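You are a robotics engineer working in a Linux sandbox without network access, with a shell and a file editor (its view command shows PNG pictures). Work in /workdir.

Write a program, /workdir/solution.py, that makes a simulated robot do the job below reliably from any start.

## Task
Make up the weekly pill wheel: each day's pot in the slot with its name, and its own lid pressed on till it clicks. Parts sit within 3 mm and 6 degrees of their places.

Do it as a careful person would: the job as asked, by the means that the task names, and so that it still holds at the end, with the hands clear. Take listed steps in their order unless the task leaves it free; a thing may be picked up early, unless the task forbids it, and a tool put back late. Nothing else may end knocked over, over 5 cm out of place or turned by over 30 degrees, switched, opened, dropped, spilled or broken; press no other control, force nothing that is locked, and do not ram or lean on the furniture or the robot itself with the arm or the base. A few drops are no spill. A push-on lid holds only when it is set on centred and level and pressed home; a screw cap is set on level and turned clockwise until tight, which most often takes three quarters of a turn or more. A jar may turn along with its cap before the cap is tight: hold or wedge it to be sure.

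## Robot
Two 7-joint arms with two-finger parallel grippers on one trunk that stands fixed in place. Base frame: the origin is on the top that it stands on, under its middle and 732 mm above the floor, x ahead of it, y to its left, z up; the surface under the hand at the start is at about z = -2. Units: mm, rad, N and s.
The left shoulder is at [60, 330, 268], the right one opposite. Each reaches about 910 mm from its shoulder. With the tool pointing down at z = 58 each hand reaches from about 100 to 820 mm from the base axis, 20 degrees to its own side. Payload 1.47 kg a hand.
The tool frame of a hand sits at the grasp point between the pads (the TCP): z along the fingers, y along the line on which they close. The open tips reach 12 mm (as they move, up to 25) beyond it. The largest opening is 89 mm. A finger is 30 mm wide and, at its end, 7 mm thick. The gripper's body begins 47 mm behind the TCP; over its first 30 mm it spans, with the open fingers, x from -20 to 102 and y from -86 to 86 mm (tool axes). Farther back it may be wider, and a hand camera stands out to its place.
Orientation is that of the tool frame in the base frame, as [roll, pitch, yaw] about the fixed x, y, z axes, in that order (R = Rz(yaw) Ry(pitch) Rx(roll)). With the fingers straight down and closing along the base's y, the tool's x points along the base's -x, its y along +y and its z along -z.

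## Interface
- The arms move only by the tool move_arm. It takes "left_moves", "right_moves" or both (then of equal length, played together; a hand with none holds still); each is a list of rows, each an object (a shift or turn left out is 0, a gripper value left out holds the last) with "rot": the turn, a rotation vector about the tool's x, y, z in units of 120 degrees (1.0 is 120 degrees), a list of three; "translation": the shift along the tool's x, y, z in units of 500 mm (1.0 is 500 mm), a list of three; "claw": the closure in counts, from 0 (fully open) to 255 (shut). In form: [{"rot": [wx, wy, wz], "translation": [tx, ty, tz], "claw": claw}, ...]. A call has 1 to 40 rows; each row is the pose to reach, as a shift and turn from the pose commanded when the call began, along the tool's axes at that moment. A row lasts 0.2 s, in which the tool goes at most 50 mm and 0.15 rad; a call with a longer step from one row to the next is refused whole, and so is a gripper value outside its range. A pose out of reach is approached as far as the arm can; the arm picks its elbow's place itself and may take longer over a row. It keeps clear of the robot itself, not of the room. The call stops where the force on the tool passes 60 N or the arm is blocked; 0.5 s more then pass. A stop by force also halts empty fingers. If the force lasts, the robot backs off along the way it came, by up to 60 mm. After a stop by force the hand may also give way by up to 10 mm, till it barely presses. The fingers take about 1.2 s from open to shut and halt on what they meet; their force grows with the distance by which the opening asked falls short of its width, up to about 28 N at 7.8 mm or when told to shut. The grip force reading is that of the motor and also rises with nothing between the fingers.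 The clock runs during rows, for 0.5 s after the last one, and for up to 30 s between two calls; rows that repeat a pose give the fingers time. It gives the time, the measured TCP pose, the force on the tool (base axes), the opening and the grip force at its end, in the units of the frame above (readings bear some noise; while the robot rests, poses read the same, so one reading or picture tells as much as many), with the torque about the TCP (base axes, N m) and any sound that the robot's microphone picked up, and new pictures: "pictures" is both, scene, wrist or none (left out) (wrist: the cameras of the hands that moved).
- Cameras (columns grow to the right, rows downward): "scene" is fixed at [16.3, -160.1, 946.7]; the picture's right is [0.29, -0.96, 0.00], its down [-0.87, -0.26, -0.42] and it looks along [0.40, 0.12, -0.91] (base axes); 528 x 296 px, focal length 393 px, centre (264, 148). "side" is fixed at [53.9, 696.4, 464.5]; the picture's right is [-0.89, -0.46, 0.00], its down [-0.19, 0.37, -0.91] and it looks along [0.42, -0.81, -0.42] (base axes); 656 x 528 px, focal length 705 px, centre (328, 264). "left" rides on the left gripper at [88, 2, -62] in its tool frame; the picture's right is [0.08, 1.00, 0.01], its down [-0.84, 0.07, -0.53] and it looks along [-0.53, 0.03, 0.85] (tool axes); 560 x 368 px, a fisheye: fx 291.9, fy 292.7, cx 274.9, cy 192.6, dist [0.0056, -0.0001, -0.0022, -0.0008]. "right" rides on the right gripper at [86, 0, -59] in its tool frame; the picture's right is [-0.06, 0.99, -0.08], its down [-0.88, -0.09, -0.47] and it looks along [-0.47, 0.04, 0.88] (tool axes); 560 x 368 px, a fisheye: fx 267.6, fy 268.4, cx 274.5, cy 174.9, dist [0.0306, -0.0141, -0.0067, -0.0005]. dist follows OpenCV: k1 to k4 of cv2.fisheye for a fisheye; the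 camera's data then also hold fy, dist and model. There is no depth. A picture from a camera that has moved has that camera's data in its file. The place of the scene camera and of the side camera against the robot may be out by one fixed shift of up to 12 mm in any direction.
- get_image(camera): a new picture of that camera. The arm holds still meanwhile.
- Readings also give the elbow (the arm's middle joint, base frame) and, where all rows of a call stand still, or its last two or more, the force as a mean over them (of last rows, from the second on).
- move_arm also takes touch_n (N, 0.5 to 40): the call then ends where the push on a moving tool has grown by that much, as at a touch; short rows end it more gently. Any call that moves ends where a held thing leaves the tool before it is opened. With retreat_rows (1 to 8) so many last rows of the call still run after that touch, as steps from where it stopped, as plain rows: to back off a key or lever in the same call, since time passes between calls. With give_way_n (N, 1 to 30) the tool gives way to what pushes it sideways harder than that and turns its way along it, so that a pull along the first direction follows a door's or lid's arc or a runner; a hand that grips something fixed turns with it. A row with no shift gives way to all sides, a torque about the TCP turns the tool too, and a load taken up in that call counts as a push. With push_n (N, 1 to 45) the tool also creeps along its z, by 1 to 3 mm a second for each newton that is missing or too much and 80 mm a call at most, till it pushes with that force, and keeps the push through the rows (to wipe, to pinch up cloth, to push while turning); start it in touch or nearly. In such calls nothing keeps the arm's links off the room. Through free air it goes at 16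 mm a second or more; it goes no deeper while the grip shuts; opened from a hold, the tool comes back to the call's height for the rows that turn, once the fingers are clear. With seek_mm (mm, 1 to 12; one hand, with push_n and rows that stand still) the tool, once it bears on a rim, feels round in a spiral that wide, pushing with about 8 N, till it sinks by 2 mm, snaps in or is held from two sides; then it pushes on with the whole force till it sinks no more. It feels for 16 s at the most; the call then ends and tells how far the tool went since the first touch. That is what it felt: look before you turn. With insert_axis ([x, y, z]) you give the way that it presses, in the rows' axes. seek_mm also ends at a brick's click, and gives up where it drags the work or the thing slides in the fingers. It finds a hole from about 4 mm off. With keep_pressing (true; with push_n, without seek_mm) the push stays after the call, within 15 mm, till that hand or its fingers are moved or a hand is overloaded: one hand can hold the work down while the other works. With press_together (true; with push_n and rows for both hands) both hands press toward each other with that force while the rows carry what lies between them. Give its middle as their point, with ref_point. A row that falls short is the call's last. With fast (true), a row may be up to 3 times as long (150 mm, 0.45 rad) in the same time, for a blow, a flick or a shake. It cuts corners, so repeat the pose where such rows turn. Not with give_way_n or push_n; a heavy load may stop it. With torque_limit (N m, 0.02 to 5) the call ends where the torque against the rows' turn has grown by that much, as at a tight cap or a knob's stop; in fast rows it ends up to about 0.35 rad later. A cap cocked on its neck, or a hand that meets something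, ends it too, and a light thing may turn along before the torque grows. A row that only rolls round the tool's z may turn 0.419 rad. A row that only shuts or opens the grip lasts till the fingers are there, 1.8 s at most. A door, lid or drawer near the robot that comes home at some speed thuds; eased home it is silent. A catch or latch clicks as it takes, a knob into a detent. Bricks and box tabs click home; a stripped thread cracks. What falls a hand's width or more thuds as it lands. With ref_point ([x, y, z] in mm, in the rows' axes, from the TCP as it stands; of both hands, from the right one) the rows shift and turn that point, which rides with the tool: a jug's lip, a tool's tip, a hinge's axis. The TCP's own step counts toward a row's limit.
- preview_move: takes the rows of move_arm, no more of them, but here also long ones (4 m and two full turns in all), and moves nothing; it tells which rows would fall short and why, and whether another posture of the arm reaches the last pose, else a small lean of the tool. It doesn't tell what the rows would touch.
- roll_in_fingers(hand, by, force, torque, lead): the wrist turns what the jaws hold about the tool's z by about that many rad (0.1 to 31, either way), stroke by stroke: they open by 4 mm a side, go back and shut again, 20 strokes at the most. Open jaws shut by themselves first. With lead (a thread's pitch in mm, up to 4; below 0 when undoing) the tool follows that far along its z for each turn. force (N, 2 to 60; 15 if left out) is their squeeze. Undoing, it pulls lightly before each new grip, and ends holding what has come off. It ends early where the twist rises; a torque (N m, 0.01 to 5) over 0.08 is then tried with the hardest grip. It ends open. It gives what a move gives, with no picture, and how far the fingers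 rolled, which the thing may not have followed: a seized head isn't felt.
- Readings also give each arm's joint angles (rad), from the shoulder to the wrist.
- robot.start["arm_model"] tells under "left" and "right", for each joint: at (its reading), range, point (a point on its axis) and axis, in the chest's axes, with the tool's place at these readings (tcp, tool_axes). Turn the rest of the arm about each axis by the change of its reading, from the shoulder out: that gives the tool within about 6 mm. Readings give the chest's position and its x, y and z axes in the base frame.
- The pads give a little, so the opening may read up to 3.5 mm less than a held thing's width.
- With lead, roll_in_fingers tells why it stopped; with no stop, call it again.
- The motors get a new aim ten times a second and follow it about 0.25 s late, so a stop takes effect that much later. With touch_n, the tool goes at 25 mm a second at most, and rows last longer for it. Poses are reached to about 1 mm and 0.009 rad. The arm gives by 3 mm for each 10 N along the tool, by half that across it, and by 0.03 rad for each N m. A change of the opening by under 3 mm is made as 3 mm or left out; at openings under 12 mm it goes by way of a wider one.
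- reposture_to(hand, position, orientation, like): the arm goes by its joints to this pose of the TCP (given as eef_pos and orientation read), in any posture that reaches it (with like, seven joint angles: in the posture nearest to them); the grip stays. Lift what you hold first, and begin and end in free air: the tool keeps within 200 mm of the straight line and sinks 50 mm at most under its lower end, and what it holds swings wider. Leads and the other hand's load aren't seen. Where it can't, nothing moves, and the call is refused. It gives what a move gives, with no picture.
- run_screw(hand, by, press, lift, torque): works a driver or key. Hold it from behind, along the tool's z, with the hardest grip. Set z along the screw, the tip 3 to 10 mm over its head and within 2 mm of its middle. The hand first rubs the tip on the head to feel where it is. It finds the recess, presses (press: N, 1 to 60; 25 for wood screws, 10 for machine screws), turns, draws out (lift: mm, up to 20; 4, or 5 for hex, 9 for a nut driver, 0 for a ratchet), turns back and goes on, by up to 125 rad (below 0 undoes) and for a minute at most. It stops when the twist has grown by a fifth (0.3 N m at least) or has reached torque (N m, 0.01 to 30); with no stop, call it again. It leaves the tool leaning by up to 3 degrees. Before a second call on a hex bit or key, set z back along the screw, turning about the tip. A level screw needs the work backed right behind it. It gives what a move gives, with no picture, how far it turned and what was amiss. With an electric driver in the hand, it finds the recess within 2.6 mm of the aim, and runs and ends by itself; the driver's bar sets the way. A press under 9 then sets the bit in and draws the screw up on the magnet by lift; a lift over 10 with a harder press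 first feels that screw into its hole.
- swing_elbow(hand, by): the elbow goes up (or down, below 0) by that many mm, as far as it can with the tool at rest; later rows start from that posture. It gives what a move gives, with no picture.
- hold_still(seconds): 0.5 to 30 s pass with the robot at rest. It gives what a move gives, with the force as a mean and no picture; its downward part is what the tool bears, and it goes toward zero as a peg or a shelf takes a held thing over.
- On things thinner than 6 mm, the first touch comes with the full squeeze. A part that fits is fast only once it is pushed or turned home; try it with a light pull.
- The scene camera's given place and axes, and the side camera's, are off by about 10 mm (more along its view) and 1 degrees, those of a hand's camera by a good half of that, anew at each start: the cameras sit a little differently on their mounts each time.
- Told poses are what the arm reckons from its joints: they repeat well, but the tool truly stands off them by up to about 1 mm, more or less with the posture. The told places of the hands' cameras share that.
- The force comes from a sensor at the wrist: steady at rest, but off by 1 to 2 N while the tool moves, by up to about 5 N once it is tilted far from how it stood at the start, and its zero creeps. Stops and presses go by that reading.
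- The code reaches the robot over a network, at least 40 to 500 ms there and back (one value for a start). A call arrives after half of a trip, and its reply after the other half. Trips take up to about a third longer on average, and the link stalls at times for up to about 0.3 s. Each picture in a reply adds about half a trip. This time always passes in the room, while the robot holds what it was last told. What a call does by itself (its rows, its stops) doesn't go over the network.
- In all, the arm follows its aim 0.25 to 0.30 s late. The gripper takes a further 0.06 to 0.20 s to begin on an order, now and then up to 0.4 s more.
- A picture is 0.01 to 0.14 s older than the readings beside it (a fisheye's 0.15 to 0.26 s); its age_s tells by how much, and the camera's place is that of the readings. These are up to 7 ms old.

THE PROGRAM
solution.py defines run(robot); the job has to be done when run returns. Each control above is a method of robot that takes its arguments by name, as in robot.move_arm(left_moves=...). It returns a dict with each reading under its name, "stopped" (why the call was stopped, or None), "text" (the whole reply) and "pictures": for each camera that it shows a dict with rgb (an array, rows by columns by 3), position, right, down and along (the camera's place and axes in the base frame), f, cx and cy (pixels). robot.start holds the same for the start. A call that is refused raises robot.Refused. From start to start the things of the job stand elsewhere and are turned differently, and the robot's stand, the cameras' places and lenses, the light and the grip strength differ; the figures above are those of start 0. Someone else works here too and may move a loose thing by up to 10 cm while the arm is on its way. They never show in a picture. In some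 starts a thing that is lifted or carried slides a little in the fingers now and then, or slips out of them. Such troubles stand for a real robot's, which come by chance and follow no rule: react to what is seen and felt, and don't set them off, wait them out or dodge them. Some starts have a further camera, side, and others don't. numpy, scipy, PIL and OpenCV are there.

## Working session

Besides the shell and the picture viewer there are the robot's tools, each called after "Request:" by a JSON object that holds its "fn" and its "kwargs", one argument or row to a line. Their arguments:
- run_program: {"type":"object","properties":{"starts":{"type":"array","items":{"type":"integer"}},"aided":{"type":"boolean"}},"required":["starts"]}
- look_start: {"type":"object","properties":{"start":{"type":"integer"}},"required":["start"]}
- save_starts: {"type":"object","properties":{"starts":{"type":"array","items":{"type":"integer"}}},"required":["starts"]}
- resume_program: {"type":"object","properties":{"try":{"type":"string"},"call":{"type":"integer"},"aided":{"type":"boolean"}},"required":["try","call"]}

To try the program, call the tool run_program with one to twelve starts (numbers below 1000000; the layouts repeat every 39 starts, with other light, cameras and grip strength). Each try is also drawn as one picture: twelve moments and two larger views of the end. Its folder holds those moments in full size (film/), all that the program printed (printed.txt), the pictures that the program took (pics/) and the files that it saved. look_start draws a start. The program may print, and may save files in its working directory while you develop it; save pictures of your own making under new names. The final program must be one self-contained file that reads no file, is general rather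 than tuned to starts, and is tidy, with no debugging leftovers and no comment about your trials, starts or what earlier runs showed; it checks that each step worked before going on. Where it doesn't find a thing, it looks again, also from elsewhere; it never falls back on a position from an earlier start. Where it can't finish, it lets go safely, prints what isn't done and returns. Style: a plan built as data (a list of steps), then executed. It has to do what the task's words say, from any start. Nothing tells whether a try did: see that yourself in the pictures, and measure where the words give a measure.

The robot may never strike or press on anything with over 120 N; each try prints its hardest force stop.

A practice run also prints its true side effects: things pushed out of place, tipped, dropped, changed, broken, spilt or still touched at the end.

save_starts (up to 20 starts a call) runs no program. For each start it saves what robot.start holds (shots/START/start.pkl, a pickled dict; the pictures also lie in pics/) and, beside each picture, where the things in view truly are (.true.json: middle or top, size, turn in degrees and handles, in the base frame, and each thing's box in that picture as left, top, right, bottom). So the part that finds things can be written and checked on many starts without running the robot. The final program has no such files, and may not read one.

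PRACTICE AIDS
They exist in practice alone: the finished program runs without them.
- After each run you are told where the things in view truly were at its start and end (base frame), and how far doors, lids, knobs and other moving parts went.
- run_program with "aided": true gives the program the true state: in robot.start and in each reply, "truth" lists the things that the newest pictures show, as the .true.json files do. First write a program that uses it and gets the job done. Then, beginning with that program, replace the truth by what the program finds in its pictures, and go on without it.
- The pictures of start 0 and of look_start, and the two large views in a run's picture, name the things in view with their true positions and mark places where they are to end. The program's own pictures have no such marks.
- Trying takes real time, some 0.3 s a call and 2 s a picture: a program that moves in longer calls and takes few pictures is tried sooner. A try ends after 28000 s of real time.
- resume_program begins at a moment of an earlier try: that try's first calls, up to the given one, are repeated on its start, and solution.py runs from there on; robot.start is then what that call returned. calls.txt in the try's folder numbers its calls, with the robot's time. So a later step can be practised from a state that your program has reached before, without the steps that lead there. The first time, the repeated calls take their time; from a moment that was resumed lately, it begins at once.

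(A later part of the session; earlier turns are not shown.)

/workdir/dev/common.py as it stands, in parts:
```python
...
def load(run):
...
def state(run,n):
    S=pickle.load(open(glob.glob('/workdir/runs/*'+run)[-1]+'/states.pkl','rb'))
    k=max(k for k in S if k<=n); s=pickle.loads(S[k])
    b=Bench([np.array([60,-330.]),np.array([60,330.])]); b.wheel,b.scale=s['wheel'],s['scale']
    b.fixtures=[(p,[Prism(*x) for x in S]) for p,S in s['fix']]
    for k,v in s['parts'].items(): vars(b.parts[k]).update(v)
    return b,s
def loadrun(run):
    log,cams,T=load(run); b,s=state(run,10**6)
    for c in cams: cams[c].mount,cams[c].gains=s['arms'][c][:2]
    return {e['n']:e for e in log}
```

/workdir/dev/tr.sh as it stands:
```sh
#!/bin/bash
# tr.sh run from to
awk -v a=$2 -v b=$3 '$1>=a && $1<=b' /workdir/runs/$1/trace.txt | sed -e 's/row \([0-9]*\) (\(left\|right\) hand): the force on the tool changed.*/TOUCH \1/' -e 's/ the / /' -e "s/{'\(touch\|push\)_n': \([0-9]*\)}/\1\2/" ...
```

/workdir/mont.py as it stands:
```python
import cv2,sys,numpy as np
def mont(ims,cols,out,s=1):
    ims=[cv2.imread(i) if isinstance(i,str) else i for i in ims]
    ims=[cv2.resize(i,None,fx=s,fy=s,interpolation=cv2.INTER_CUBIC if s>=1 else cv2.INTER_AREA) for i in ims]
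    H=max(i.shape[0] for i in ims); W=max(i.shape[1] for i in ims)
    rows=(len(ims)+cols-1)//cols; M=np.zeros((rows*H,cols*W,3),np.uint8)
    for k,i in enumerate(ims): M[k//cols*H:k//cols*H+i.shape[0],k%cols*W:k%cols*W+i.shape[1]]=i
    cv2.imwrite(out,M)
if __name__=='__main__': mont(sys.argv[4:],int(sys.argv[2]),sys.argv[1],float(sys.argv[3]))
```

```bash
cd /workdir && grep -E "=====|PRINT|grasp|set aside|noreach|calib|wheel [1-9][0-9]" runs/012_start103/trace.txt | cut -c1-190 | head -120
```

```text
2 0 ===== find the wheel real 3
56 77  calib left [3.22 -4.96 0.13 -0.30 -0.52 -0.54] 0.9522182724697635 [278.31 291.83 15.35 -0.00 -0.00 -153.48]
71 104  noreach r right hand would fall short: row 4, 5 (row 4: the arm would meet the other arm; short by 8.0 mm and 0.105 rad; no clear posture reaches the last pose from here; it does w
72 104  noreach r right hand would fall short: row 6, 7, 8 (row 6: the arm would meet the robot's body; short by 9.0 mm and 0.14 rad; no clear posture reaches the last pose from here; it d
73 104  noreach r right hand would fall short: row 6, 7, 8 (row 6: the arm would meet the robot's body; short by 9.0 mm and 0.14 rad; no clear posture reaches the last pose from here; it d
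74 104  noreach r right hand would fall short: row 6, 7, 8 (row 6: the arm would meet the other arm; short by 6.0 mm and 0.105 rad; no clear posture reaches the last pose from here; it doe
77 108  calib right [0.26 0.76 -13.06 -0.55 0.25 -0.20] 0.9515727330760072 [278.97 291.91 16.07 -0.00 -0.00 -153.34]
77 108 ===== find the pots and lids real 259
77 108 ===== seat the Monday pot real 318
80 144  grasp left ('body', 1, 0, -0.3) False [107.68 436.12 30.07] tilt 0
87 156  set aside
94 169  grasp left ('wall', 0, 0, 0) False [385.16 398.01 22.50] tilt 0
101 185  set aside
108 196  grasp left ('wall', 0, 0, 0) False [384.76 398.02 22.35] tilt 0
115 207  set aside
122 218  grasp left ('wall', 0, 0, 0) False [385.25 397.67 22.45] tilt 0
129 229  set aside
136 240  grasp left ('wall', 0, 0, 0) False [384.92 397.85 22.53] tilt 0
143 251  set aside
149 262 PRINT Trying to seat the Monday pot: the Monday pot cannot be taken in a way that serves at the wheel
150 262  grasp left ('wall', 0, 0, 0) False [385.05 398.06 22.65] tilt 0
157 273  set aside
164 284  grasp left ('wall', 0, 0, 0) False [385.42 398.20 26.02] tilt 0
171 295  set aside
178 306  grasp left ('wall', 0, 0, 0) False [385.23 398.16 22.96] tilt 0
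185 317  set aside
192 328  grasp left ('wall', 0, 0, 0) False [385.47 397.93 23.23] tilt 0
199 339  set aside
206 350  grasp left ('wall', 0, 0, 0) False [385.07 397.92 22.67] tilt 0
213 361  set aside
219 372 PRINT Trying to seat the Monday pot: the Monday pot cannot be taken in a way that serves at the wheel
220 372  grasp left ('wall', 0, 0, 0) False [385.28 398.60 22.75] tilt 0
227 383  set aside
234 394  grasp left ('wall', 0, 0, 0) False [384.98 398.30 22.75] tilt 0
241 405  set aside
248 416  grasp left ('wall', 0, 0, 0) False [384.98 397.86 22.76] tilt 0
255 427  set aside
262 438  grasp left ('wall', 0, 0, 0) False [384.82 398.18 22.86] tilt 0
269 449  set aside
276 460  grasp left ('wall', 0, 0, 0) False [385.09 398.35 22.94] tilt 0
283 471  set aside
289 483 PRINT Trying to seat the Monday pot: the Monday pot cannot be taken in a way that serves at the wheel
290 483  grasp left ('wall', 0, 0, 0) False [385.04 398.22 23.03] tilt 0
297 494  set aside
304 505  grasp left ('wall', 0, 0, 0) False [385.12 398.29 23.21] tilt 0
311 515  set aside
318 527  grasp left ('wall', 0, 0, 0) False [385.42 397.97 22.60] tilt 0
325 538  set aside
332 549  grasp left ('wall', 0, 0, 0) False [384.59 397.79 22.89] tilt 0
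339 559  set aside
346 571  grasp left ('wall', 0, 0, 0) False [384.91 397.93 22.80] tilt 0
353 582  set aside
359 593 PRINT Trying to seat the Monday pot: the Monday pot cannot be taken in a way that serves at the wheel
360 593  grasp left ('wall', 0, 0, 0) False [385.41 397.23 22.67] tilt 0
367 604  set aside
374 615  grasp left ('wall', 0, 0, 0) False [384.93 398.37 22.66] tilt 0
381 626  set aside
388 637  grasp left ('wall', 0, 0, 0) False [384.91 398.08 22.67] tilt 0
395 648  set aside
402 659  grasp left ('wall', 0, 0, 0) False [385.17 398.53 22.65] tilt 0
409 670  set aside
416 681  grasp left ('wall', 0, 0, 0) False [385.10 397.58 22.70] tilt 0
423 692  set aside
429 703 PRINT Trying to seat the Monday pot: the Monday pot cannot be taken in a way that serves at the wheel
430 703  grasp left ('wall', 0, 0, 0) False [384.88 397.85 22.85] tilt 0
437 714 PRINT Trying to seat the Monday pot: the arm was stopped: stopped in row 7 (left hand): the held thing left the tool; the commanded pose is now the measured one
452 730  grasp left ('corners', 1, np.float64(0.15)) False [358.69 387.41 8.70] tilt 90
459 747  set aside
460 747 PRINT Trying to seat the Monday pot: there is no room to set the Monday pot down
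461 750  set aside
462 750 PRINT Trying to seat the Monday pot: there is no room to set the Monday pot down
462 750  set aside
472 771  grasp right ('wall', 1, 0, 0) True [326.51 113.70 31.82] tilt 42
474 776 PRINT Trying to seat the Monday pot: the Monday pot is not where it was seen
474 776 ===== seat the Tuesday pot real 1378
478 784  grasp left ('wall', 0, 0, 0) False [156.28 581.82 31.18] tilt 1
485 795  set aside
492 812  grasp left ('wall', 0, 0, 0) False [385.73 398.26 22.72] tilt 0
499 822  set aside
506 834  grasp left ('wall', 0, 0, 0) False [385.31 398.62 23.50] tilt 0
513 844  set aside
520 855  grasp left ('wall', 0, 0, 0) False [385.33 398.15 22.93] tilt 0
527 866  set aside
534 878  grasp left ('wall', 0, 0, 0) False [385.59 398.12 23.39] tilt 0
541 889  set aside
547 900 PRINT Trying to seat the Tuesday pot: the Tuesday pot cannot be taken in a way that serves at the wheel
548 900  grasp left ('wall', 0, 0, 0) False [385.29 397.74 23.25] tilt 0
555 911  set aside
562 922  grasp left ('wall', 0, 0, 0) False [385.35 397.75 23.04] tilt 0
569 933  set aside
576 944  grasp left ('wall', 0, 0, 0) False [385.34 397.94 23.71] tilt 0
583 955  set aside
590 967  grasp left ('wall', 0, 0, 0) False [385.40 397.73 23.66] tilt 0
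597 978  set aside
604 989  grasp left ('wall', 0, 0, 0) False [385.41 398.14 23.11] tilt 0
611 1000  set aside
617 1011 PRINT Trying to seat the Tuesday pot: the Tuesday pot cannot be taken in a way that serves at the wheel
618 1011  grasp left ('wall', 0, 0, 0) False [385.14 397.74 23.04] tilt 0
625 1022  set aside
632 1032  grasp left ('wall', 0, 0, 0) False [385.39 397.89 23.46] tilt 0
639 1043  set aside
646 1054  grasp left ('wall', 0, 0, 0) False [385.60 397.67 23.93] tilt 0
653 1065  set aside
660 1076  grasp left ('wall', 0, 0, 0) False [385.80 397.96 23.70] tilt 0
667 1087  set aside
674 1099  grasp left ('wall', 0, 0, 0) False [385.78 397.73 23.19] tilt 0
681 1110  set aside
687 1121 PRINT Trying to seat the Tuesday pot: the Tuesday pot cannot be taken in a way that serves at the wheel
688 1121  grasp left ('wall', 0, 0, 0) False [385.04 397.69 22.89] tilt 0
695 1132  set aside
702 1143  grasp left ('wall', 0, 0, 0) False [385.77 398.28 23.51] tilt 0
709 1154  set aside
716 1165  grasp left ('wall', 0, 0, 0) False [385.35 398.34 23.41] tilt 0
723 1176  set aside
730 1187  grasp left ('wall', 0, 0, 0) False [385.72 398.07 23.99] tilt 0
737 1198  set aside
744 1209  grasp left ('wall', 0, 0, 0) False [384.84 397.99 23.96] tilt 0
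751 1220  set aside
757 1231 PRINT Trying to seat the Tuesday pot: the Tuesday pot cannot be taken in a way that serves at the wheel
758 1231  grasp left ('wall', 0, 0, 0) False [385.33 398.40 23.75] tilt 0
```

```bash
cd /workdir && cat > dev/t16.py <<'E'
import pickle,json,glob,numpy as np
s=pickle.load(open('/workdir/shots/0/start.pkl','rb'))
m=s['arm_model']['left']
for k,v in m.items(): print(k,v)
R=[]
for n in range(39):
    for f in glob.glob('/workdir/shots/%d/pics/*.true.json'%n):
        T=json.load(open(f)); T=T if isinstance(T,list) else T.get('things',T)
        w=[t for t in T if 'wheel' in t['name']]
        if w:
            c=np.array(w[0].get('centre') or w[0].get('middle'))
            R.append((round(min(np.hypot(*(c[:2]-(60,330))),np.hypot(*(c[:2]-(60,-330))))),round(max(np.hypot(*(c[:2]-(60,330))),np.hypot(*(c[:2]-(60,-330))))),n,c[:2].tolist())); break
for r in sorted(R): print(r,end=' ')
E
python3 dev/t16.py; grep -h "noreach" runs/01[12]*/trace.txt | grep -o "row [0-9]*: [^;]*;" | sed 's/row [0-9]*: //' | sort | uniq -c
```

```text
at [0.81751, -0.15586, -0.31067, 2.01987, -0.048, 1.27112, -2.61625]
range [[-3.05433, 3.05433], [-2.02458, 2.05949], [-3.05433, 3.05433], [-0.05236, 3.15905], [-3.05433, 3.05433], [-1.65806, 3.10669], [-3.05433, 3.05433]]
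point [[60.0, 330.0, 0.0], [60.0, 330.0, 0.0], [28.9, 363.2, 289.5], [74.4, 338.1, 297.2], [379.2, 166.0, 269.9], [379.2, 166.0, 269.9], [444.9, 127.8, 172.9]]
axis [[0.0, 0.0, -1.0], [0.7294, 0.6841, 0.0], [0.1062, -0.1133, -0.9879], [0.4879, 0.8716, -0.0475], [-0.8266, 0.4788, 0.2957], [0.5008, 0.8656, -0.0017], [0.0013, 0.0012, 1.0]]
slides [False, False, False, False, False, False, False]
tcp [444.7, 127.7, 23.1]
tool_axes [[-1.0, -0.0009, 0.0013], [-0.0009, 1.0, -0.0012], [-0.0013, -0.0012, -1.0]]
(221, 659, 25, [278.0, 292.0]) (270, 464, 32, [213.0, 108.0]) (286, 442, 6, [209.0, 86.0]) (293, 557, 36, [305.0, -170.0]) (311, 554, 18, [320.0, 159.0]) (323, 550, 9, [328.0, -150.0]) (341, 428, 28, [256.0, 51.0]) (372, 459, 1, [310.0, 55.0]) (380, 500, 21, [346.0, -80.0]) (380, 697, 12, [433.0, 259.0]) (383, 539, 14, [373.0, -109.0]) (388, 509, 10, [359.0, 82.0]) (389, 462, 13, [327.0, 47.0]) (389, 547, 8, [382.0, 112.0]) (390, 519, 2, [367.0, -89.0]) (395, 474, 33, [340.0, 52.0]) (399, 493, 4, [357.0, 63.0]) (401, 520, 7, [376.0, 83.0]) (403, 475, 3, [348.0, 48.0]) (406, 523, 26, [382.0, -82.0]) (408, 421, 35, [311.0, -8.0]) (408, 484, 38, [358.0, -52.0]) (408, 521, 11, [382.0, 79.0]) (411, 500, 23, [371.0, 62.0]) (415, 482, 15, [362.0, 46.0]) (419, 485, 30, [367.0, 45.0]) (420, 428, 29, [326.0, 5.0]) (420, 444, 17, [339.0, 16.0]) (424, 506, 34, [385.0, 58.0]) (425, 438, 22, [338.0, 8.0]) (426, 473, 0, [364.0, -32.0]) (427, 433, 27, [336.0, 4.0]) (432, 437, 16, [343.0, -3.0]) (432, 449, 20, [352.0, 11.0]) (434, 457, 24, [359.0, -15.0]) (434, 526, 37, [405.0, -67.0]) (438, 489, 19, [385.0, -36.0]) (440, 495, 31, [390.0, -39.0]) (444, 499, 5, [396.0, 39.0])      26 joint 1 at its end (1 is at the shoulder);
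      7 joint 6, 7 at its end (1 is at the shoulder);
     25 the arm would meet the other arm;
     51 the arm would meet the robot's body;
```

```bash
cd /workdir && for s in 89 91 92 97 78; do echo "--- $s"; sed -n '/===== check the finished/,$p' runs/012_start$s/trace.txt | grep -v posture | cut -c1-150 | head -12; done
```

```text
--- 89
318 576 ===== check the finished wheel real 1071
326 587  wheel 0.4 [382.15 78.99 22.85 0.00 0.00 156.70]
326 587  fit the Monday lid [0.07 0.55 0.69 -0.72 0.15 -0.25] 0.41 218 err [-0.5  0.1  1. ]
326 587  fit the Tuesday lid [-0.07 -0.66 0.79 0.72 0.12 -0.36] 0.42 218 err [ 0.8 -0.6  1.1]
326 587  fit the Wednesday lid [0.35 0.01 1.12 0.88 -0.29 -0.23] 0.46 246 err [0.  0.  1.4]
326 587  fit the Thursday lid [0.88 1.15 2.57 0.08 -2.46 0.43] 0.44 250 err [ 0.8 -0.1  2.9]
326 587 PRINT Trying to check the finished wheel: the Thursday lid has clicked, but is not seen in its place
332 593  wheel 0.2 [382.33 79.01 22.75 0.00 0.00 156.66]
332 593  fit the Monday lid [0.08 0.71 0.46 -0.60 0.50 0.24] 0.40 223 err [-0.4 -0.   0.7]
332 593  fit the Tuesday lid [0.07 -0.54 0.77 0.52 0.26 0.17] 0.42 226 err [ 0.9 -0.4  1. ]
332 593  fit the Wednesday lid [0.63 -0.14 0.87 -0.53 -0.92 -0.37] 0.47 230 err [0.5 0.2 1.1]
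332 593  fit the Thursday lid [0.11 1.18 1.41 0.88 -0.57 0.00] 0.40 250 err [ 0.2 -0.1  1.6]
--- 91
388 685 ===== check the finished wheel real 1284
394 690  wheel 0.2 [327.65 46.91 25.32 0.00 0.00 173.03]
394 690  fit the Monday lid [-0.12 -0.60 -0.40 -0.81 -0.21 -0.60] 0.46 238 err [-0.5  0.  -0.3]
394 690  fit the Tuesday lid [0.12 -0.79 0.30 0.35 -0.09 -0.53] 0.37 225 err [0.3 0.3 0.4]
394 690  fit the Wednesday lid [0.22 -0.64 0.12 0.33 0.10 -0.09] 0.38 243 err [-0.2 -0.1  0.2]
394 690  fit the Thursday lid [2.07 -0.02 -0.60 1.05 1.18 -1.25] 0.44 258 err [ 1.9  0.2 -0.5]
394 690  fit the Friday lid [0.82 1.01 -0.17 0.05 -0.14 0.11] 0.49 284 err [ 0.3 -0.4 -0.1]
394 690  fit the Saturday lid [-0.49 0.21 0.81 -0.46 0.90 -0.44] 0.42 250 err [-0.5 -0.   0.9]
394 690  fit the Sunday lid [1.42 -0.56 4.87 0.95 -1.08 0.44] 0.36 224 err [-2.4 -0.7  4.9]
394 690 PRINT Trying to check the finished wheel: the Sunday lid has clicked, but is not seen in its place
400 696  wheel 0.2 [327.75 47.06 25.30 0.00 0.00 173.06]
400 696  fit the Monday lid [-0.23 -0.56 -0.51 -0.74 -0.20 -0.54] 0.48 238 err [-0.3  0.1 -0.5]
--- 92
343 610 ===== check the finished wheel real 1162
349 615  wheel 0.3 [373.79 -110.25 15.87 0.00 0.00 161.12]
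349 615  fit the Monday lid [0.09 0.51 0.73 0.64 0.32 0.05] 0.55 238 err [-0.3  0.2  0.5]
349 615  fit the Tuesday lid [0.48 -1.34 3.08 0.08 -1.08 -0.05] 0.49 225 err [-0.6  0.3  2.9]
349 615 PRINT Trying to check the finished wheel: the Tuesday lid has clicked, but is not seen in its place
355 621  wheel 0.3 [373.81 -109.90 15.93 0.00 0.00 161.17]
355 621  fit the Monday lid [0.04 0.76 1.55 0.54 -0.27 -0.13] 0.51 238 err [-0.3  0.3  1.4]
355 621  fit the Tuesday lid [0.15 -0.82 2.85 0.90 -1.07 0.07] 0.46 224 err [-1.   0.2  2.7]
355 621 PRINT Trying to check the finished wheel: the Tuesday lid has clicked, but is not seen in its place
355 621 ===== take the hands clear real 1179
357 625 PRINT Not done: check the finished wheel
--- 97
327 550 ===== check the finished wheel real 1106
333 556  wheel 0.1 [385.46 -35.52 18.22 0.00 0.00 86.10]
333 556  fit the Monday lid [-0.56 -0.01 2.30 1.03 -0.16 0.41] 0.45 250 err [-0.6 -0.3  1.7]
333 556  fit the Tuesday lid [0.39 1.10 1.11 0.32 -0.04 -0.10] 0.51 284 err [ 0.3 -0.4  0.6]
333 556  fit the Wednesday lid [0.66 0.79 2.98 0.52 -1.90 0.38] 0.53 219 err [ 0.4 -0.6  2.4]
333 556 PRINT Trying to check the finished wheel: the Wednesday lid has clicked, but is not seen in its place
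339 561  wheel 0.2 [385.37 -35.42 18.06 0.00 0.00 86.15]
339 561  fit the Monday lid [-0.31 -0.16 1.89 1.65 -1.00 0.36] 0.47 250 err [-0.5  0.1  1.2]
339 561  fit the Tuesday lid [0.64 0.92 0.39 -0.17 0.01 0.08] 0.53 284 err [ 0.5 -0.3 -0.3]
339 561  fit the Wednesday lid [1.02 0.78 2.26 0.04 -1.86 0.12] 0.56 245 err [ 0.6 -0.6  1.5]
339 561  fit the Thursday lid [-0.23 1.30 0.54 1.00 0.51 -0.14] 0.48 243 err [ 0.8 -0.5 -0.2]
339 561  fit the Friday lid [0.55 0.77 -0.29 1.21 0.88 -0.36] 0.41 245 err [-0.9 -0.5 -1. ]
--- 78
404 754 ===== check the finished wheel real 1278
410 759  wheel 0.7 [363.53 -32.38 22.89 -0.00 -0.00 -171.28]
410 759  fit the Monday lid [-0.72 -1.20 0.38 1.47 0.39 0.65] 0.52 228 err [-0.6 -0.6  0.8]
410 759  fit the Tuesday lid [-0.00 -0.87 -0.46 -0.21 0.11 -0.35] 0.48 238 err [-0.6 -0.5  0. ]
410 759  fit the Wednesday lid [0.56 -0.74 1.67 0.68 -1.77 -0.13] 0.52 250 err [-0.6 -0.9  2.1]
410 759  fit the Thursday lid [0.41 0.09 0.19 -0.31 0.39 -0.09] 0.50 284 err [-0.6 -0.7  0.6]
410 759  fit the Friday lid [0.46 0.09 0.15 -0.35 -0.75 0.12] 0.41 245 err [ 0.2 -1.   0.6]
410 759  fit the Saturday lid [1.39 0.96 -0.97 -1.04 -0.72 0.45] 0.39 238 err [-0.2 -2.4 -0.5]
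410 759  fit the Sunday lid [-0.00 0.34 1.83 0.01 -0.35 -0.41] 0.31 226 err [-0.6 -1.9  2.3]
410 759 ===== take the hands clear real 1287
412 765  move r 15  [-0.92 2.20 1.90] F [0.20 -0.20 0.70] gap 0.0   
413 766  move r 1  [-0.18 0.97 0.30] F [0.10 -0.30 1.10] gap 0.0   
```

```bash
cd /workdir && cat src/20_vision.py | sed -n 1,200p
```

```text
# ------------------------------------------------------------------------------------------ vision

@dataclass
class Camera:
    """What has been learnt about a camera: the error of its told place, and its colour cast."""
    mount: np.ndarray = field(default_factory=lambda: np.eye(4))
    gains: np.ndarray = field(default_factory=lambda: np.ones(3, np.float32))


class View:
    """One picture with its lens model. blockers are (pose, solids) of what stands in the way."""

    def __init__(self, picture, camera, blockers=()):
        u, _, vt = np.linalg.svd(np.column_stack([picture["right"], picture["down"], picture["along"]]))
        self.told = frame(u @ vt, picture["position"])
        self.camera, self.blockers = camera, list(blockers)
        self.focal = np.array([picture["f"], picture.get("fy", picture["f"])])
        self.centre = np.array([picture["cx"], picture["cy"]])
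        self.bend = np.r_[1, picture["dist"]][::-1] if picture.get("model") == "fisheye" else None
        self.image = cv2.GaussianBlur(np.asarray(picture["rgb"], np.float32), (0, 0), 0.6)

    @property
    def pose(self):
        return self.told @ self.camera.mount

    @property
    def eye(self):
        return self.pose[:3, 3]

    def project(self, points):
        seen = carry_points(inv(self.pose), points)
        if self.bend is None:
            return seen[..., :2] / np.maximum(seen[..., 2:], 1) * self.focal + self.centre
        off_axis = np.hypot(seen[..., 0], seen[..., 1]) + 1e-9
        angle = np.arctan2(off_axis, seen[..., 2])
        bent = angle * np.polyval(self.bend, np.minimum(angle, 1.3) ** 2)
        return seen[..., :2] * (bent / off_axis)[..., None] * self.focal + self.centre

    def shows(self, pixels):
        size = np.array(self.image.shape[1::-1])
        return (((pixels > 3) & (pixels < size - 4)).all(-1)
                & (norm((pixels - self.centre) / self.focal, axis=-1) < 0.97))

    def unblocked(self, points, others=()):
        free = np.ones(len(points), bool)
        for pose, solids in (*self.blockers, *others):
            back = inv(pose)
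            local, eye = carry_points(back, points), carry_points(back, self.eye)
            for solid in solids:
                free &= ~solid.hides(local, eye, 0.6)
        return free

    def colours(self, pixels):
        pixels = pixels.astype(np.float32)
        flat = pixels if pixels.ndim == 3 else pixels[None]
        found = cv2.remap(self.image, flat, None, cv2.INTER_LINEAR, borderMode=cv2.BORDER_REPLICATE)
        return found.reshape(*pixels.shape[:-1], 3) * self.camera.gains

    def pixels_per_mm(self, point):
        return self.focal[0] / norm(point - self.eye)


def appearance(rgb):
    return np.concatenate([0.8 * np.log(rgb.mean(-1, keepdims=True) + 12), chroma(rgb)], -1)


def unlikeness(look, tint):
    """How far a colour is from being the tint, or a richer one of the same hue."""
    along, across = look[..., 1:] @ unit(tint), look[..., 1:] @ (unit(tint)[::-1] * (1, -1))
    return np.hypot(np.maximum(norm(tint) - along, 0), across)


@dataclass
class Profiles:
    """Edge evidence across each visible model point, at half-pixel steps about its expected place."""
    contrast: np.ndarray
    peaks: np.ndarray
    places: np.ndarray
    slopes: np.ndarray
    weights: np.ndarray


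@dataclass
class Sketch:
    """A shape's visible edge points in one view. flow tells how their pixels follow a shift."""
    points: np.ndarray
    pixels: np.ndarray
    flow: np.ndarray
    across: np.ndarray
    inside: np.ndarray
    outline: np.ndarray
    crease: np.ndarray


def sketch(view, shape, pose, others=()):
    eye = carry_points(inv(pose), view.eye)
    sight = unit(eye - shape.points)
    facing = np.sort([(sight * shape.first).sum(1), (sight * shape.second).sum(1)], axis=0)
    outline = shape.tinted & (facing[0] <= 0)
    seen, backed = (facing[1] > 0) & (outline | (facing[0] > 0.15)), np.zeros(len(sight), bool)
    for solid in shape.solids:
        seen &= ~solid.hides(shape.points, eye, -0.05)
        backed |= solid.hides(shape.points, shape.points - 60 * sight, -0.05)
    points = carry_points(pose, shape.points)
    pixels = view.project(points)
    seen &= view.shows(pixels) & view.unblocked(points, others)
    if seen.sum() < 12:
        return None
    points, pixels, outline, axes = points[seen], pixels[seen], outline[seen], pose[:3, :3]
    flow = 10 * (view.project(points[:, None] + 0.1 * np.eye(3)) - pixels[:, None]).swapaxes(1, 2)
    across = unit(np.einsum("nij,nj->ni", flow, shape.tangents[seen] @ axes.T))[:, ::-1] * (1, -1)
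    outward = np.where(outline[:, None], (shape.first + shape.second)[seen], np.cross(shape.tangents[seen], UP))
    across *= np.sign(np.einsum("ni,nij,nj->n", across, flow, outward @ axes.T) + 1e-9)[:, None]
    outline &= ~backed[seen]
    return Sketch(points, pixels, flow, across, shape.inside[seen], outline, shape.tinted[seen] & ~outline)


def edge_profiles(view, shape, pose, tint, reach, pivot, others):
    drawn = sketch(view, shape, pose, others)
    if drawn is None:
        return None
    points, pixels, flow, across, inside, outline, crease = vars(drawn).values()
    along = across[:, ::-1] * (1, -1)
    steps = np.arange(-2 * reach - 3, 2 * reach + 4) / 2
    line = pixels[:, None] + across[:, None] * steps[None, :, None]
    rgb = sum(view.colours(line + k * along[:, None]) for k in (-1.3, 0, 1.3)) / 3

    look = appearance(rgb)
    change, foreign = look[:, :-6] - look[:, 6:], unlikeness(look, tint)
    expected = np.where(outline[:, None], 1.3 * (foreign[:, 6:] - foreign[:, :-6]), np.einsum("nkc,nc->nk", change, inside))
    contrast = np.maximum(expected, np.where(crease, 0.7, 0.2 * outline)[:, None] * norm(change, axis=2))
    contrast = contrast ** 2 / (contrast ** 2 + 0.16 ** 2)

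    steep = norm(rgb[:, 3:-1] - rgb[:, 1:-3], axis=2)
    before, here, after = steep[:, :-2], steep[:, 1:-1], steep[:, 2:]
    peaks = (here >= before) & (here > after)
    places = steps[3:-3] + peaks * 0.25 * (before - after) / np.minimum(before - 2 * here + after, -1e-6)

    about = pose @ pivot
    push = np.einsum("ni,nij->nj", across, flow) @ about[:3, :3]
    slopes = np.hstack([push, np.cross(carry_points(inv(about), points), push)])
    return Profiles(contrast, peaks, places, slopes, np.where(crease, 0.4, 1.0))


@dataclass
class Fit:
    pose: np.ndarray
    support: float = 0.0
    count: int = 0


def fit_shape(shape, guess, doubt, views, tint=(1.0, 0.0), pivot=np.eye(4), others=()):
    """The pose near guess at which the shape's edges lie on those in the views.

    doubt holds the spreads of the three shifts and three turns, in the frame guess @ pivot. A random
    search finds the right edges; least squares then settles on them. support (0 to 1) tells how much
    of the expected contrast is there.
    """
    doubt, state, rng = np.array(doubt, float), np.zeros(6), np.random.default_rng(0)

    def pose_at(z):
        return guess @ pivot @ twist(z * doubt) @ inv(pivot)

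    def measure(reach):
        found = [edge_profiles(v, shape, pose_at(state), np.asarray(tint), reach, pivot, others) for v in views]
        found = [vars(p).values() for p in found if p is not None]
        return Profiles(*map(np.concatenate, zip(*found))) if found else None

    spread = max(v.pixels_per_mm(guess[:3, 3]) for v in views) * max(doubt[:3].max(), 20 * doubt[3:].max())
    for reach, width in ((int(np.clip(3 * spread, 4, 24)), 1.0), (5, min(0.4, 1.5 / spread))):
        seen = measure(reach)
        if seen is None:
            return Fit(guess)
        mean, root, rows = np.zeros(6), np.eye(6) * width, np.arange(len(seen.slopes))[:, None]
        for blur in np.geomspace(reach / 2.5, 0.8, 6):
            table = ndimage.gaussian_filter1d(seen.contrast, blur, axis=1)
            table[:, [0, -1]] = 0
            tries = mean + rng.standard_normal((500, 6)) @ root.T
            columns = np.clip(2 * ((seen.slopes * doubt) @ tries.T + reach) + 0.5, 0, 4 * reach).astype(int)
            merit = seen.weights @ table[rows, columns] / seen.weights.sum() - 0.002 * ((state + tries) ** 2).sum(1)
            best = tries[np.argsort(merit)[-25:]]
            mean, root = best[-12:].mean(0), np.linalg.cholesky(1.3 * np.cov(best.T) + 1e-6 * np.eye(6))
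        state += mean

    for tolerance in (1.5, 1.0, 0.7, 0.7):
        seen = measure(3)
        if seen is None:
            return Fit(guess)
        merit = seen.contrast * seen.peaks / (1 + (seen.places / (2 * tolerance)) ** 2)
        pick = np.arange(len(merit)), merit.argmax(1)
        miss, strength = seen.places[pick], (seen.contrast * seen.peaks)[pick] * seen.weights
        slopes, step = seen.slopes * doubt, np.zeros(6)
        for _ in range(4):
            trust = strength / (1 + ((miss - slopes @ step) / tolerance) ** 2) ** 2
            step = np.linalg.solve(slopes.T * trust @ slopes + np.eye(6), slopes.T @ (trust * miss) - state)
        state += step
    support = strength @ np.exp(-0.5 * (miss - slopes @ step) ** 2) / seen.weights.sum()
    return Fit(pose_at(state), float(support), len(miss))
```

```bash
cd /workdir && dev/tr.sh 012_start91 274 286 150; echo; dev/tr.sh 012_start93 358 368 150; echo; dev/tr.sh 012_start95 307 317 150; echo; dev/tr.sh 012_start78 87 98 150
```

```text
276 491  fit Wednesday lid [1.20 -0.24 -1.61 0.04 0.16 0.08] 0.56 96 err [0.7 1.8 2.9]
276 491  fit Wednesday lid [0.27 -0.36 -0.02 0.02 0.15 -0.05] 0.56 96 err [0.5 0.9 1.5]
276 491  wheel 1.0 [327.67 47.39 25.77 0.00 0.00 172.94]
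276 491  fit Wednesday pot [-0.56 0.08 0.11 0.00 -0.00 0.04] 0.50 145 err [ 1.  -0.2  0.8]
277 495  move r 17 touch4 [0.33 0.07 -13.48] F [-0.30 -0.30 1.00] gap 12.7  TOUCH 12
278 497  move r 8 touch7 [0.81 0.21 -13.48] F [-0.20 -0.50 1.20] gap 12.7  TOUCH 5
278 497  left 7.5
278 497 PRINT Trying to click Wednesday lid on: the Wednesday lid did not go into the pot's mouth
279 498  set aside
280 498  fit Wednesday lid [0.14 0.33 -0.31 0.00 0.06 -0.02] 0.64 82 err [0.5 2.6 1.9]
280 498  fit Wednesday lid [-0.13 0.31 2.32 -0.00 0.10 0.01] 0.64 82 err [0.4 2.3 1.5]
283 507  move r 20 touch3 [0.42 -0.21 -7.97] F [0.10 0.00 0.60] gap 12.7  TOUCH 18
284 509  move r 1  [0.35 -0.20 -0.70] F [-0.30 -0.20 0.20] gap 18.9   
286 511  grasp right ('sides', 0, 0, 0) True [136.96 -62.14 9.68] tilt 0

360 582  fit Saturday lid [0.05 0.07 0.04 -0.00 -0.01 0.05] 0.31 22 err [-0.9  0.8  3.5]
360 582  fit Saturday lid [-0.01 0.03 0.06 -0.01 -0.00 0.00] 0.36 28 err [-1.   0.8  0.5]
360 582  wheel 1.3 [361.26 47.34 17.38 -0.00 -0.00 -176.06]
360 582  fit Saturday pot [0.01 -0.70 0.03 -0.00 -0.00 0.07] 0.53 158 err [-0.8  0.8  0.3]
361 585  move r 16 touch4 [-0.41 1.18 -12.34] F [0.30 0.40 3.60] gap 11.2  TOUCH 13
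362 587  move r 7 touch7 [-0.80 0.75 -12.14] F [-0.30 0.10 3.80] gap 11.2  TOUCH 5
362 587  left 6.1
362 587 PRINT Trying to click Saturday lid on: the Saturday lid did not go into the pot's mouth
363 589  set aside
364 589  fit Saturday lid [0.06 0.06 0.04 -0.00 -0.01 0.04] 0.31 22 err [-0.8  0.5  3.4]
364 589  fit Saturday lid [-0.00 -0.01 -0.00 0.01 0.01 -0.02] 0.38 26 err [-0.9  0.5  0.4]
367 597  move r 20 touch3 [-0.48 -0.52 -9.63] F [-0.60 0.60 1.10] gap 11.2  TOUCH 17
368 598  move r 1  [-0.46 -0.52 -0.60] F [-0.30 0.70 0.80] gap 18.0   

309 638  fit Sunday lid [0.10 -0.02 0.22 -0.00 0.01 -0.04] 0.20 40 err [-0.7  1.1  0.6]
309 638  fit Sunday lid [0.13 -0.00 3.15 -0.01 0.02 -0.04] 0.20 40 err [-0.7  1.1  0.5]
309 638  wheel 0.7 [339.95 15.06 14.47 0.00 0.00 167.26]
309 638  fit Sunday pot [0.46 0.81 0.08 -0.00 -0.00 -0.01] 0.62 175 err [-0.1 -0.8  0.4]
310 643  move r 17 touch4 [0.62 0.71 -11.34] F [0.30 0.20 0.80] gap 11.2  TOUCH 13
311 644  move r 7 touch7 [1.04 0.66 -11.24] F [0.60 -0.30 1.20] gap 11.2  TOUCH 5
311 644  left 5.2
311 644 PRINT Trying to click Sunday lid on: the Sunday lid did not go into the pot's mouth
312 647  set aside
313 647  fit Sunday lid [0.10 0.35 0.23 -0.01 -0.00 0.01] 0.35 41 err [ 0.1  0.2 -0.3]
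313 647  fit Sunday lid [0.13 0.37 3.17 -0.04 -0.00 0.02] 0.35 41 err [ 0.1  0.2 -0.4]
316 657  move r 20 touch3 [0.18 0.31 -5.59] F [-0.40 0.10 0.20] gap 11.2  TOUCH 20
317 658  move r 1  [0.26 0.22 -0.70] F [0.20 0.10 -0.10] gap 18.0   

88 164  fit Monday pot [0.14 -0.20 0.10 0.06 0.03 0.05] 0.75 120 err [-0.5 -1.2 -0.4]
88 164  fit Monday pot [0.14 -0.25 3.04 0.10 0.07 0.02] 0.75 120 err [-0.5 -1.2 -0.5]
88 164  wheel 0.4 [363.66 -32.71 22.29 -0.00 -0.00 -171.23]
89 168  move l 19 touch4 [0.13 0.40 -13.24] F [-0.20 0.60 0.10] gap 2.9  TOUCH 14
90 170  move l 8 touch7 [0.25 0.32 -13.44] F [-0.30 0.60 0.30] gap 2.9  TOUCH 4
91 172  move l 8 touch10 [0.13 0.40 -13.34] F [-0.10 0.40 0.30] gap 2.9  TOUCH 5
92 174  move l 8 touch12 [0.13 0.40 -13.24] F [-0.10 0.30 0.30] gap 2.9  TOUCH 5
92 174  left 7.2
92 174 PRINT Trying to seat Monday pot: the Monday pot did not go down into its slot
93 176  set aside
94 176  fit Monday pot [0.15 0.26 -0.53 0.02 -0.03 -0.19] 0.79 120 err [-0.2 -1.2 -0.1]
94 176  fit Monday pot [0.13 0.09 2.31 0.05 0.09 -0.28] 0.79 120 err [-0.1 -1.  -0.3]
95 176  noreach l left hand would fall short: row 7, 8 (row 7: joint 1 at its end (1 is at shoulder); short by 8.0 mm and 0.0 rad; another posture of 
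98 184  move l 20 touch3 [0.46 -1.96 -5.34] F [0.30 0.30 2.70] gap 2.9   
```

```bash
cd /workdir && dev/tr.sh 012_start91 170 202 170; echo; dev/tr.sh 012_start92 236 246 170; echo; grep -E "=====|PRINT|grasp|set aside|noreach|search|wheel [1-9][0-9]" runs/012_start110/trace.txt | awk '$1>=290 && $1<=420' | cut -c1-200
```

```text
173 315  fit Saturday pot [-0.33 -0.43 1.55 0.31 0.27 -0.10] 0.67 109 err [-1.4  0.6 -1.6]
173 315  fit Saturday pot [0.12 0.18 5.21 0.55 0.17 -0.54] 0.75 109 err [-0.7  0.2 -0.9]
173 315  wheel 0.6 [327.64 47.47 24.82 0.00 0.00 172.96]
174 319  move l 20 touch4 [-1.03 -0.00 -13.07] F [-0.20 0.00 0.70] gap 3.1  TOUCH 15
175 321  move l 8 touch7 [-0.91 -0.19 -12.97] F [-0.20 0.20 0.40] gap 3.1  TOUCH 5
176 323  move l 8 touch10 [-0.92 -0.09 -12.97] F [-0.10 0.30 0.70] gap 3.1  TOUCH 5
177 325  move l 8 touch12 [-0.91 -0.19 -12.87] F [0.00 0.30 0.60] gap 3.1  TOUCH 6
177 325  left 6.9
177 325 PRINT Trying to seat Saturday pot: the Saturday pot did not go down into its slot
178 327  set aside
179 327  fit Saturday pot [0.32 0.41 0.05 0.30 0.16 -0.60] 0.73 109 err [-0.5  0.6 -1.4]
179 327  fit Saturday pot [0.20 0.14 2.81 0.48 0.33 -0.52] 0.73 109 err [-0.8  0.7 -1.7]
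182 333  move l 20 touch3 [0.26 0.27 -37.37] F [0.10 -0.20 -0.10] gap 3.1   
183 335  move l 1  [0.86 -0.53 -0.02] F [0.10 0.00 0.20] gap 5.9   
185 337  grasp left ('wall', 0, 0, 0) True [138.01 -62.43 64.76] tilt 0
186 339  move l 1  [0.62 -1.24 -0.39] F [0.30 -0.30 0.00] gap 5.9   
187 339  fit Saturday pot [2.07 -0.50 -0.09 -2.55 -3.13 -0.23] 0.00 178 err [ 3.7 17.5 30.7]
187 339 PRINT Trying to seat Saturday pot: the Saturday pot is not where it was seen
193 346  search Saturday pot 2 [('134 -82 34 0', 0.77)]
194 346  grasp left ('wall', 1, 0, 0) True [134.44 -82.27 33.75] tilt 0
195 353  move l 20  [-1.85 -0.63 -1.08] F [0.20 -0.20 0.20] gap 5.9   
196 353  fit Saturday pot [-0.30 -0.18 0.33 0.01 -0.06 -0.08] 0.84 178 err [0.2 0.  0.1]
197 354  move l 4  [-2.17 -1.03 -50.83] F [0.30 -0.20 0.10] gap 5.9   
197 354 PRINT Trying to seat Saturday pot: the left arm fell short of its goal
200 363  move l 30  [-1.99 -2.58 2.00] F [0.00 -0.20 0.10] gap 0.0   
201 364  move l 1  [0.34 -0.86 0.50] F [0.00 -0.20 0.10] gap 0.0   
201 364  posture left [ 0.6 -1.2 -0.7  2.3 -0.6  1.9  0.6]
202 364  grasp right ('wall', 0, 0, 0) True [134.23 -81.98 34.08] tilt 0

236 421  fit Wednesday lid [0.23 -1.02 -0.30 -0.93 -0.67 0.82] 0.69 121 err [1.  0.5 0.1]
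238 423  fit Wednesday lid [0.23 -0.26 0.27 -0.92 0.00 0.42] 0.70 242 err [1.2 0.6 0.5]
238 423  fit Wednesday lid [0.25 -0.19 0.23 0.10 -0.07 -0.01] 0.76 121 err [1.4 0.7 0.8]
239 426  move l 8 touch4 [-0.40 0.60 -0.68] F [0.20 -0.60 -0.30] gap 17.9   
240 427  move l 1  [-0.40 0.60 -0.66] F [0.20 -0.60 -0.10] gap 11.3   
241 429  move l 5  [0.13 -0.04 33.26] F [0.20 -0.70 -0.30] gap 11.3   
241 429 PRINT Trying to click Wednesday lid on: the left arm fell short of its goal
242 430  move l 6  [-0.18 -0.18 68.17] F [0.30 -0.70 -0.50] gap 11.3   
242 430  set aside
243 430  fit Wednesday lid [0.24 -0.43 -0.33 -0.16 0.12 -0.46] 0.72 84 err [1.3 0.9 0.5]
243 430  fit Wednesday lid [0.43 -1.20 2.32 -0.28 0.07 -0.38] 0.63 93 err [1.2 0.7 0.3]
246 438  move l 20 touch3 [-1.38 0.45 -4.80] F [-0.50 -0.80 0.90] gap 11.3  TOUCH 19

294 491 ===== click the Saturday lid on real 960
298 497  grasp left ('sides', 1, 0, 0) True [181.67 -209.63 6.15] tilt 9
303 508 PRINT Trying to click the Saturday lid on: the fingers did not get down round the Saturday lid
305 510  noreach l left hand would fall short: row 14, 15, 16 (row 14: the arm would meet the other arm; short by 4.0 mm and 0.0 rad; no clear posture reaches the last pose from here; it do
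306 510  grasp left ('sides', 0, 0, -0.15) False [182.02 -210.49 5.09] tilt 13
313 525  set aside
320 535  grasp left ('sides', 1, 0, 0) True [213.12 -76.54 7.97] tilt 0
322 541 PRINT Trying to click the Saturday lid on: the Saturday lid is not where it was seen
329 548  search the Saturday lid 2 [('211 -75 7 1', 0.37)]
335 554  search the Saturday lid 2 [('212 -75 8 1', 0.36)]
352 568  search the Saturday lid 5 [('213 -76 9 1', 0.54)]
360 585  search the Saturday lid 2 [('211 -76 7 2', 0.34)]
375 598  search the Saturday lid 5 [('211 -75 9 5', 0.53), ('223 175 31 7', 0.43)]
381 611  search the Saturday lid 2 [('210 -76 7 2', 0.34)]
392 626  search the Saturday lid 2 [('217 177 22 15', 0.52)]
395 637 PRINT Trying to click the Saturday lid on: the Saturday lid is out of reach
401 643  search the Saturday lid 2 []
416 661  search the Saturday lid 5 [('213 -76 9 1', 0.56)]
417 661  grasp right ('sides', 0, 0, 0) True [212.95 -76.21 9.34] tilt 1
```

```bash
cd /workdir && dev/tr.sh 012_start110 298 323 170; dev/tr.sh 012_start92 232 235 170; cat > dev/t17.py <<'E'
from common import *
L=loadrun('012_start110'); b,s=state('012_start110',330)
P=b.parts['lid',5]
print(sorted(k for k in L if 295<k<395))
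ims=[]
for n in (300,302,322,326,329,332,335,392):
    if n in L: ims.append(cv2.resize(L[n]['pic']['rgb'][...,::-1],None,fx=.85,fy=.85))
while len(ims)%3: ims.append(ims[0]*0)
cv2.imwrite('/workdir/v/a.png',np.vstack([np.hstack(ims[i:i+3]) for i in range(0,len(ims),3)]))
E
cd dev && OMP_NUM_THREADS=1 python3 t17.py
```

```text
298 497  grasp left ('sides', 1, 0, 0) True [181.67 -209.63 6.15] tilt 9
299 505  move l 30  [0.90 0.46 1.75] F [0.10 -0.70 0.30] gap 18.8   
300 505  fit Saturday lid [0.44 -0.79 -0.58 3.33 0.62 -1.47] 0.62 120 err [-0.   0.6  1.1]
302 507  fit Saturday lid [0.10 -0.16 -0.34 0.92 -0.85 0.47] 0.59 241 err [0.  0.5 0.8]
302 507  fit Saturday lid [0.04 -0.16 -0.01 0.04 -0.30 0.18] 0.58 114 err [0.  0.4 0.7]
303 508  move l 9 touch4 [-0.01 1.25 -25.26] F [-0.10 -0.60 0.30] gap 18.8   
303 508 PRINT Trying to click Saturday lid on: the fingers did not get down round the Saturday lid
304 510  move l 7  [0.10 -0.43 17.68] F [0.00 -0.40 0.30] gap 18.8   
305 510  noreach l left hand would fall short: row 14, 15, 16 (row 14: arm would meet the other arm; short by 4.0 mm and 0.0 rad; no clear posture reaches the last pose f
306 510  grasp left ('sides', 0, 0, -0.15) False [182.02 -210.49 5.09] tilt 13
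308 517  fit Saturday lid [1.07 0.56 0.16 -0.30 0.60 -0.22] 0.66 130 err [1.2 0.8 1. ]
310 519  fit Saturday lid [0.37 -0.18 0.57 0.35 -0.24 -0.21] 0.68 249 err [1.5 0.4 1.5]
310 519  fit Saturday lid [-0.04 -0.10 -0.03 0.15 -0.00 -0.11] 0.73 121 err [1.4 0.3 1.5]
311 521  move l 8 touch4 [0.34 -0.71 0.26] F [0.40 -0.30 0.50] gap 18.8   
312 523  move l 1  [0.24 -0.54 0.03] F [0.10 -0.90 1.20] gap 12.4   
313 525  set aside
314 525  fit Saturday lid [0.11 0.02 -0.03 -0.14 0.00 -0.29] 0.56 96 err [1.4 0.  0.5]
314 525  fit Saturday lid [-0.07 0.71 2.81 -0.30 0.06 -0.22] 0.58 93 err [1.3 0.1 0.4]
317 531  move l 20 touch3 [-1.54 -0.11 -12.27] F [0.30 -0.70 0.70] gap 12.4  TOUCH 15
318 532  move l 1  [0.25 -0.25 -0.65] F [0.40 -0.60 0.50] gap 18.4   
320 535  grasp left ('sides', 1, 0, 0) True [213.12 -76.54 7.97] tilt 0
322 541  fit Saturday lid [-2.06 0.51 -0.48 0.72 -0.79 0.05] 0.38 118 err [0.1 0.1 1.2]
322 541 PRINT Trying to click Saturday lid on: the Saturday lid is not where it was seen
232 414  posture right [ 0.9 -1.4 -0.6  2.2 -0.8  2.1  0.9]
233 414  grasp left ('sides', 0, 0, -0.15) False [191.92 -260.18 1.91] tilt 15
234 419  move l 19  [-2.70 -1.36 -2.43] F [0.40 -0.70 -0.20] gap 17.9   
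235 421  move l 1  [-0.97 0.98 -1.08] F [0.10 -0.60 -0.20] gap 17.9   
[300, 302, 308, 310, 314, 322, 326, 329, 332, 335, 340, 343, 346, 349, 352, 357, 360, 363, 366, 369, 372, 375, 378, 381, 386, 392]
```

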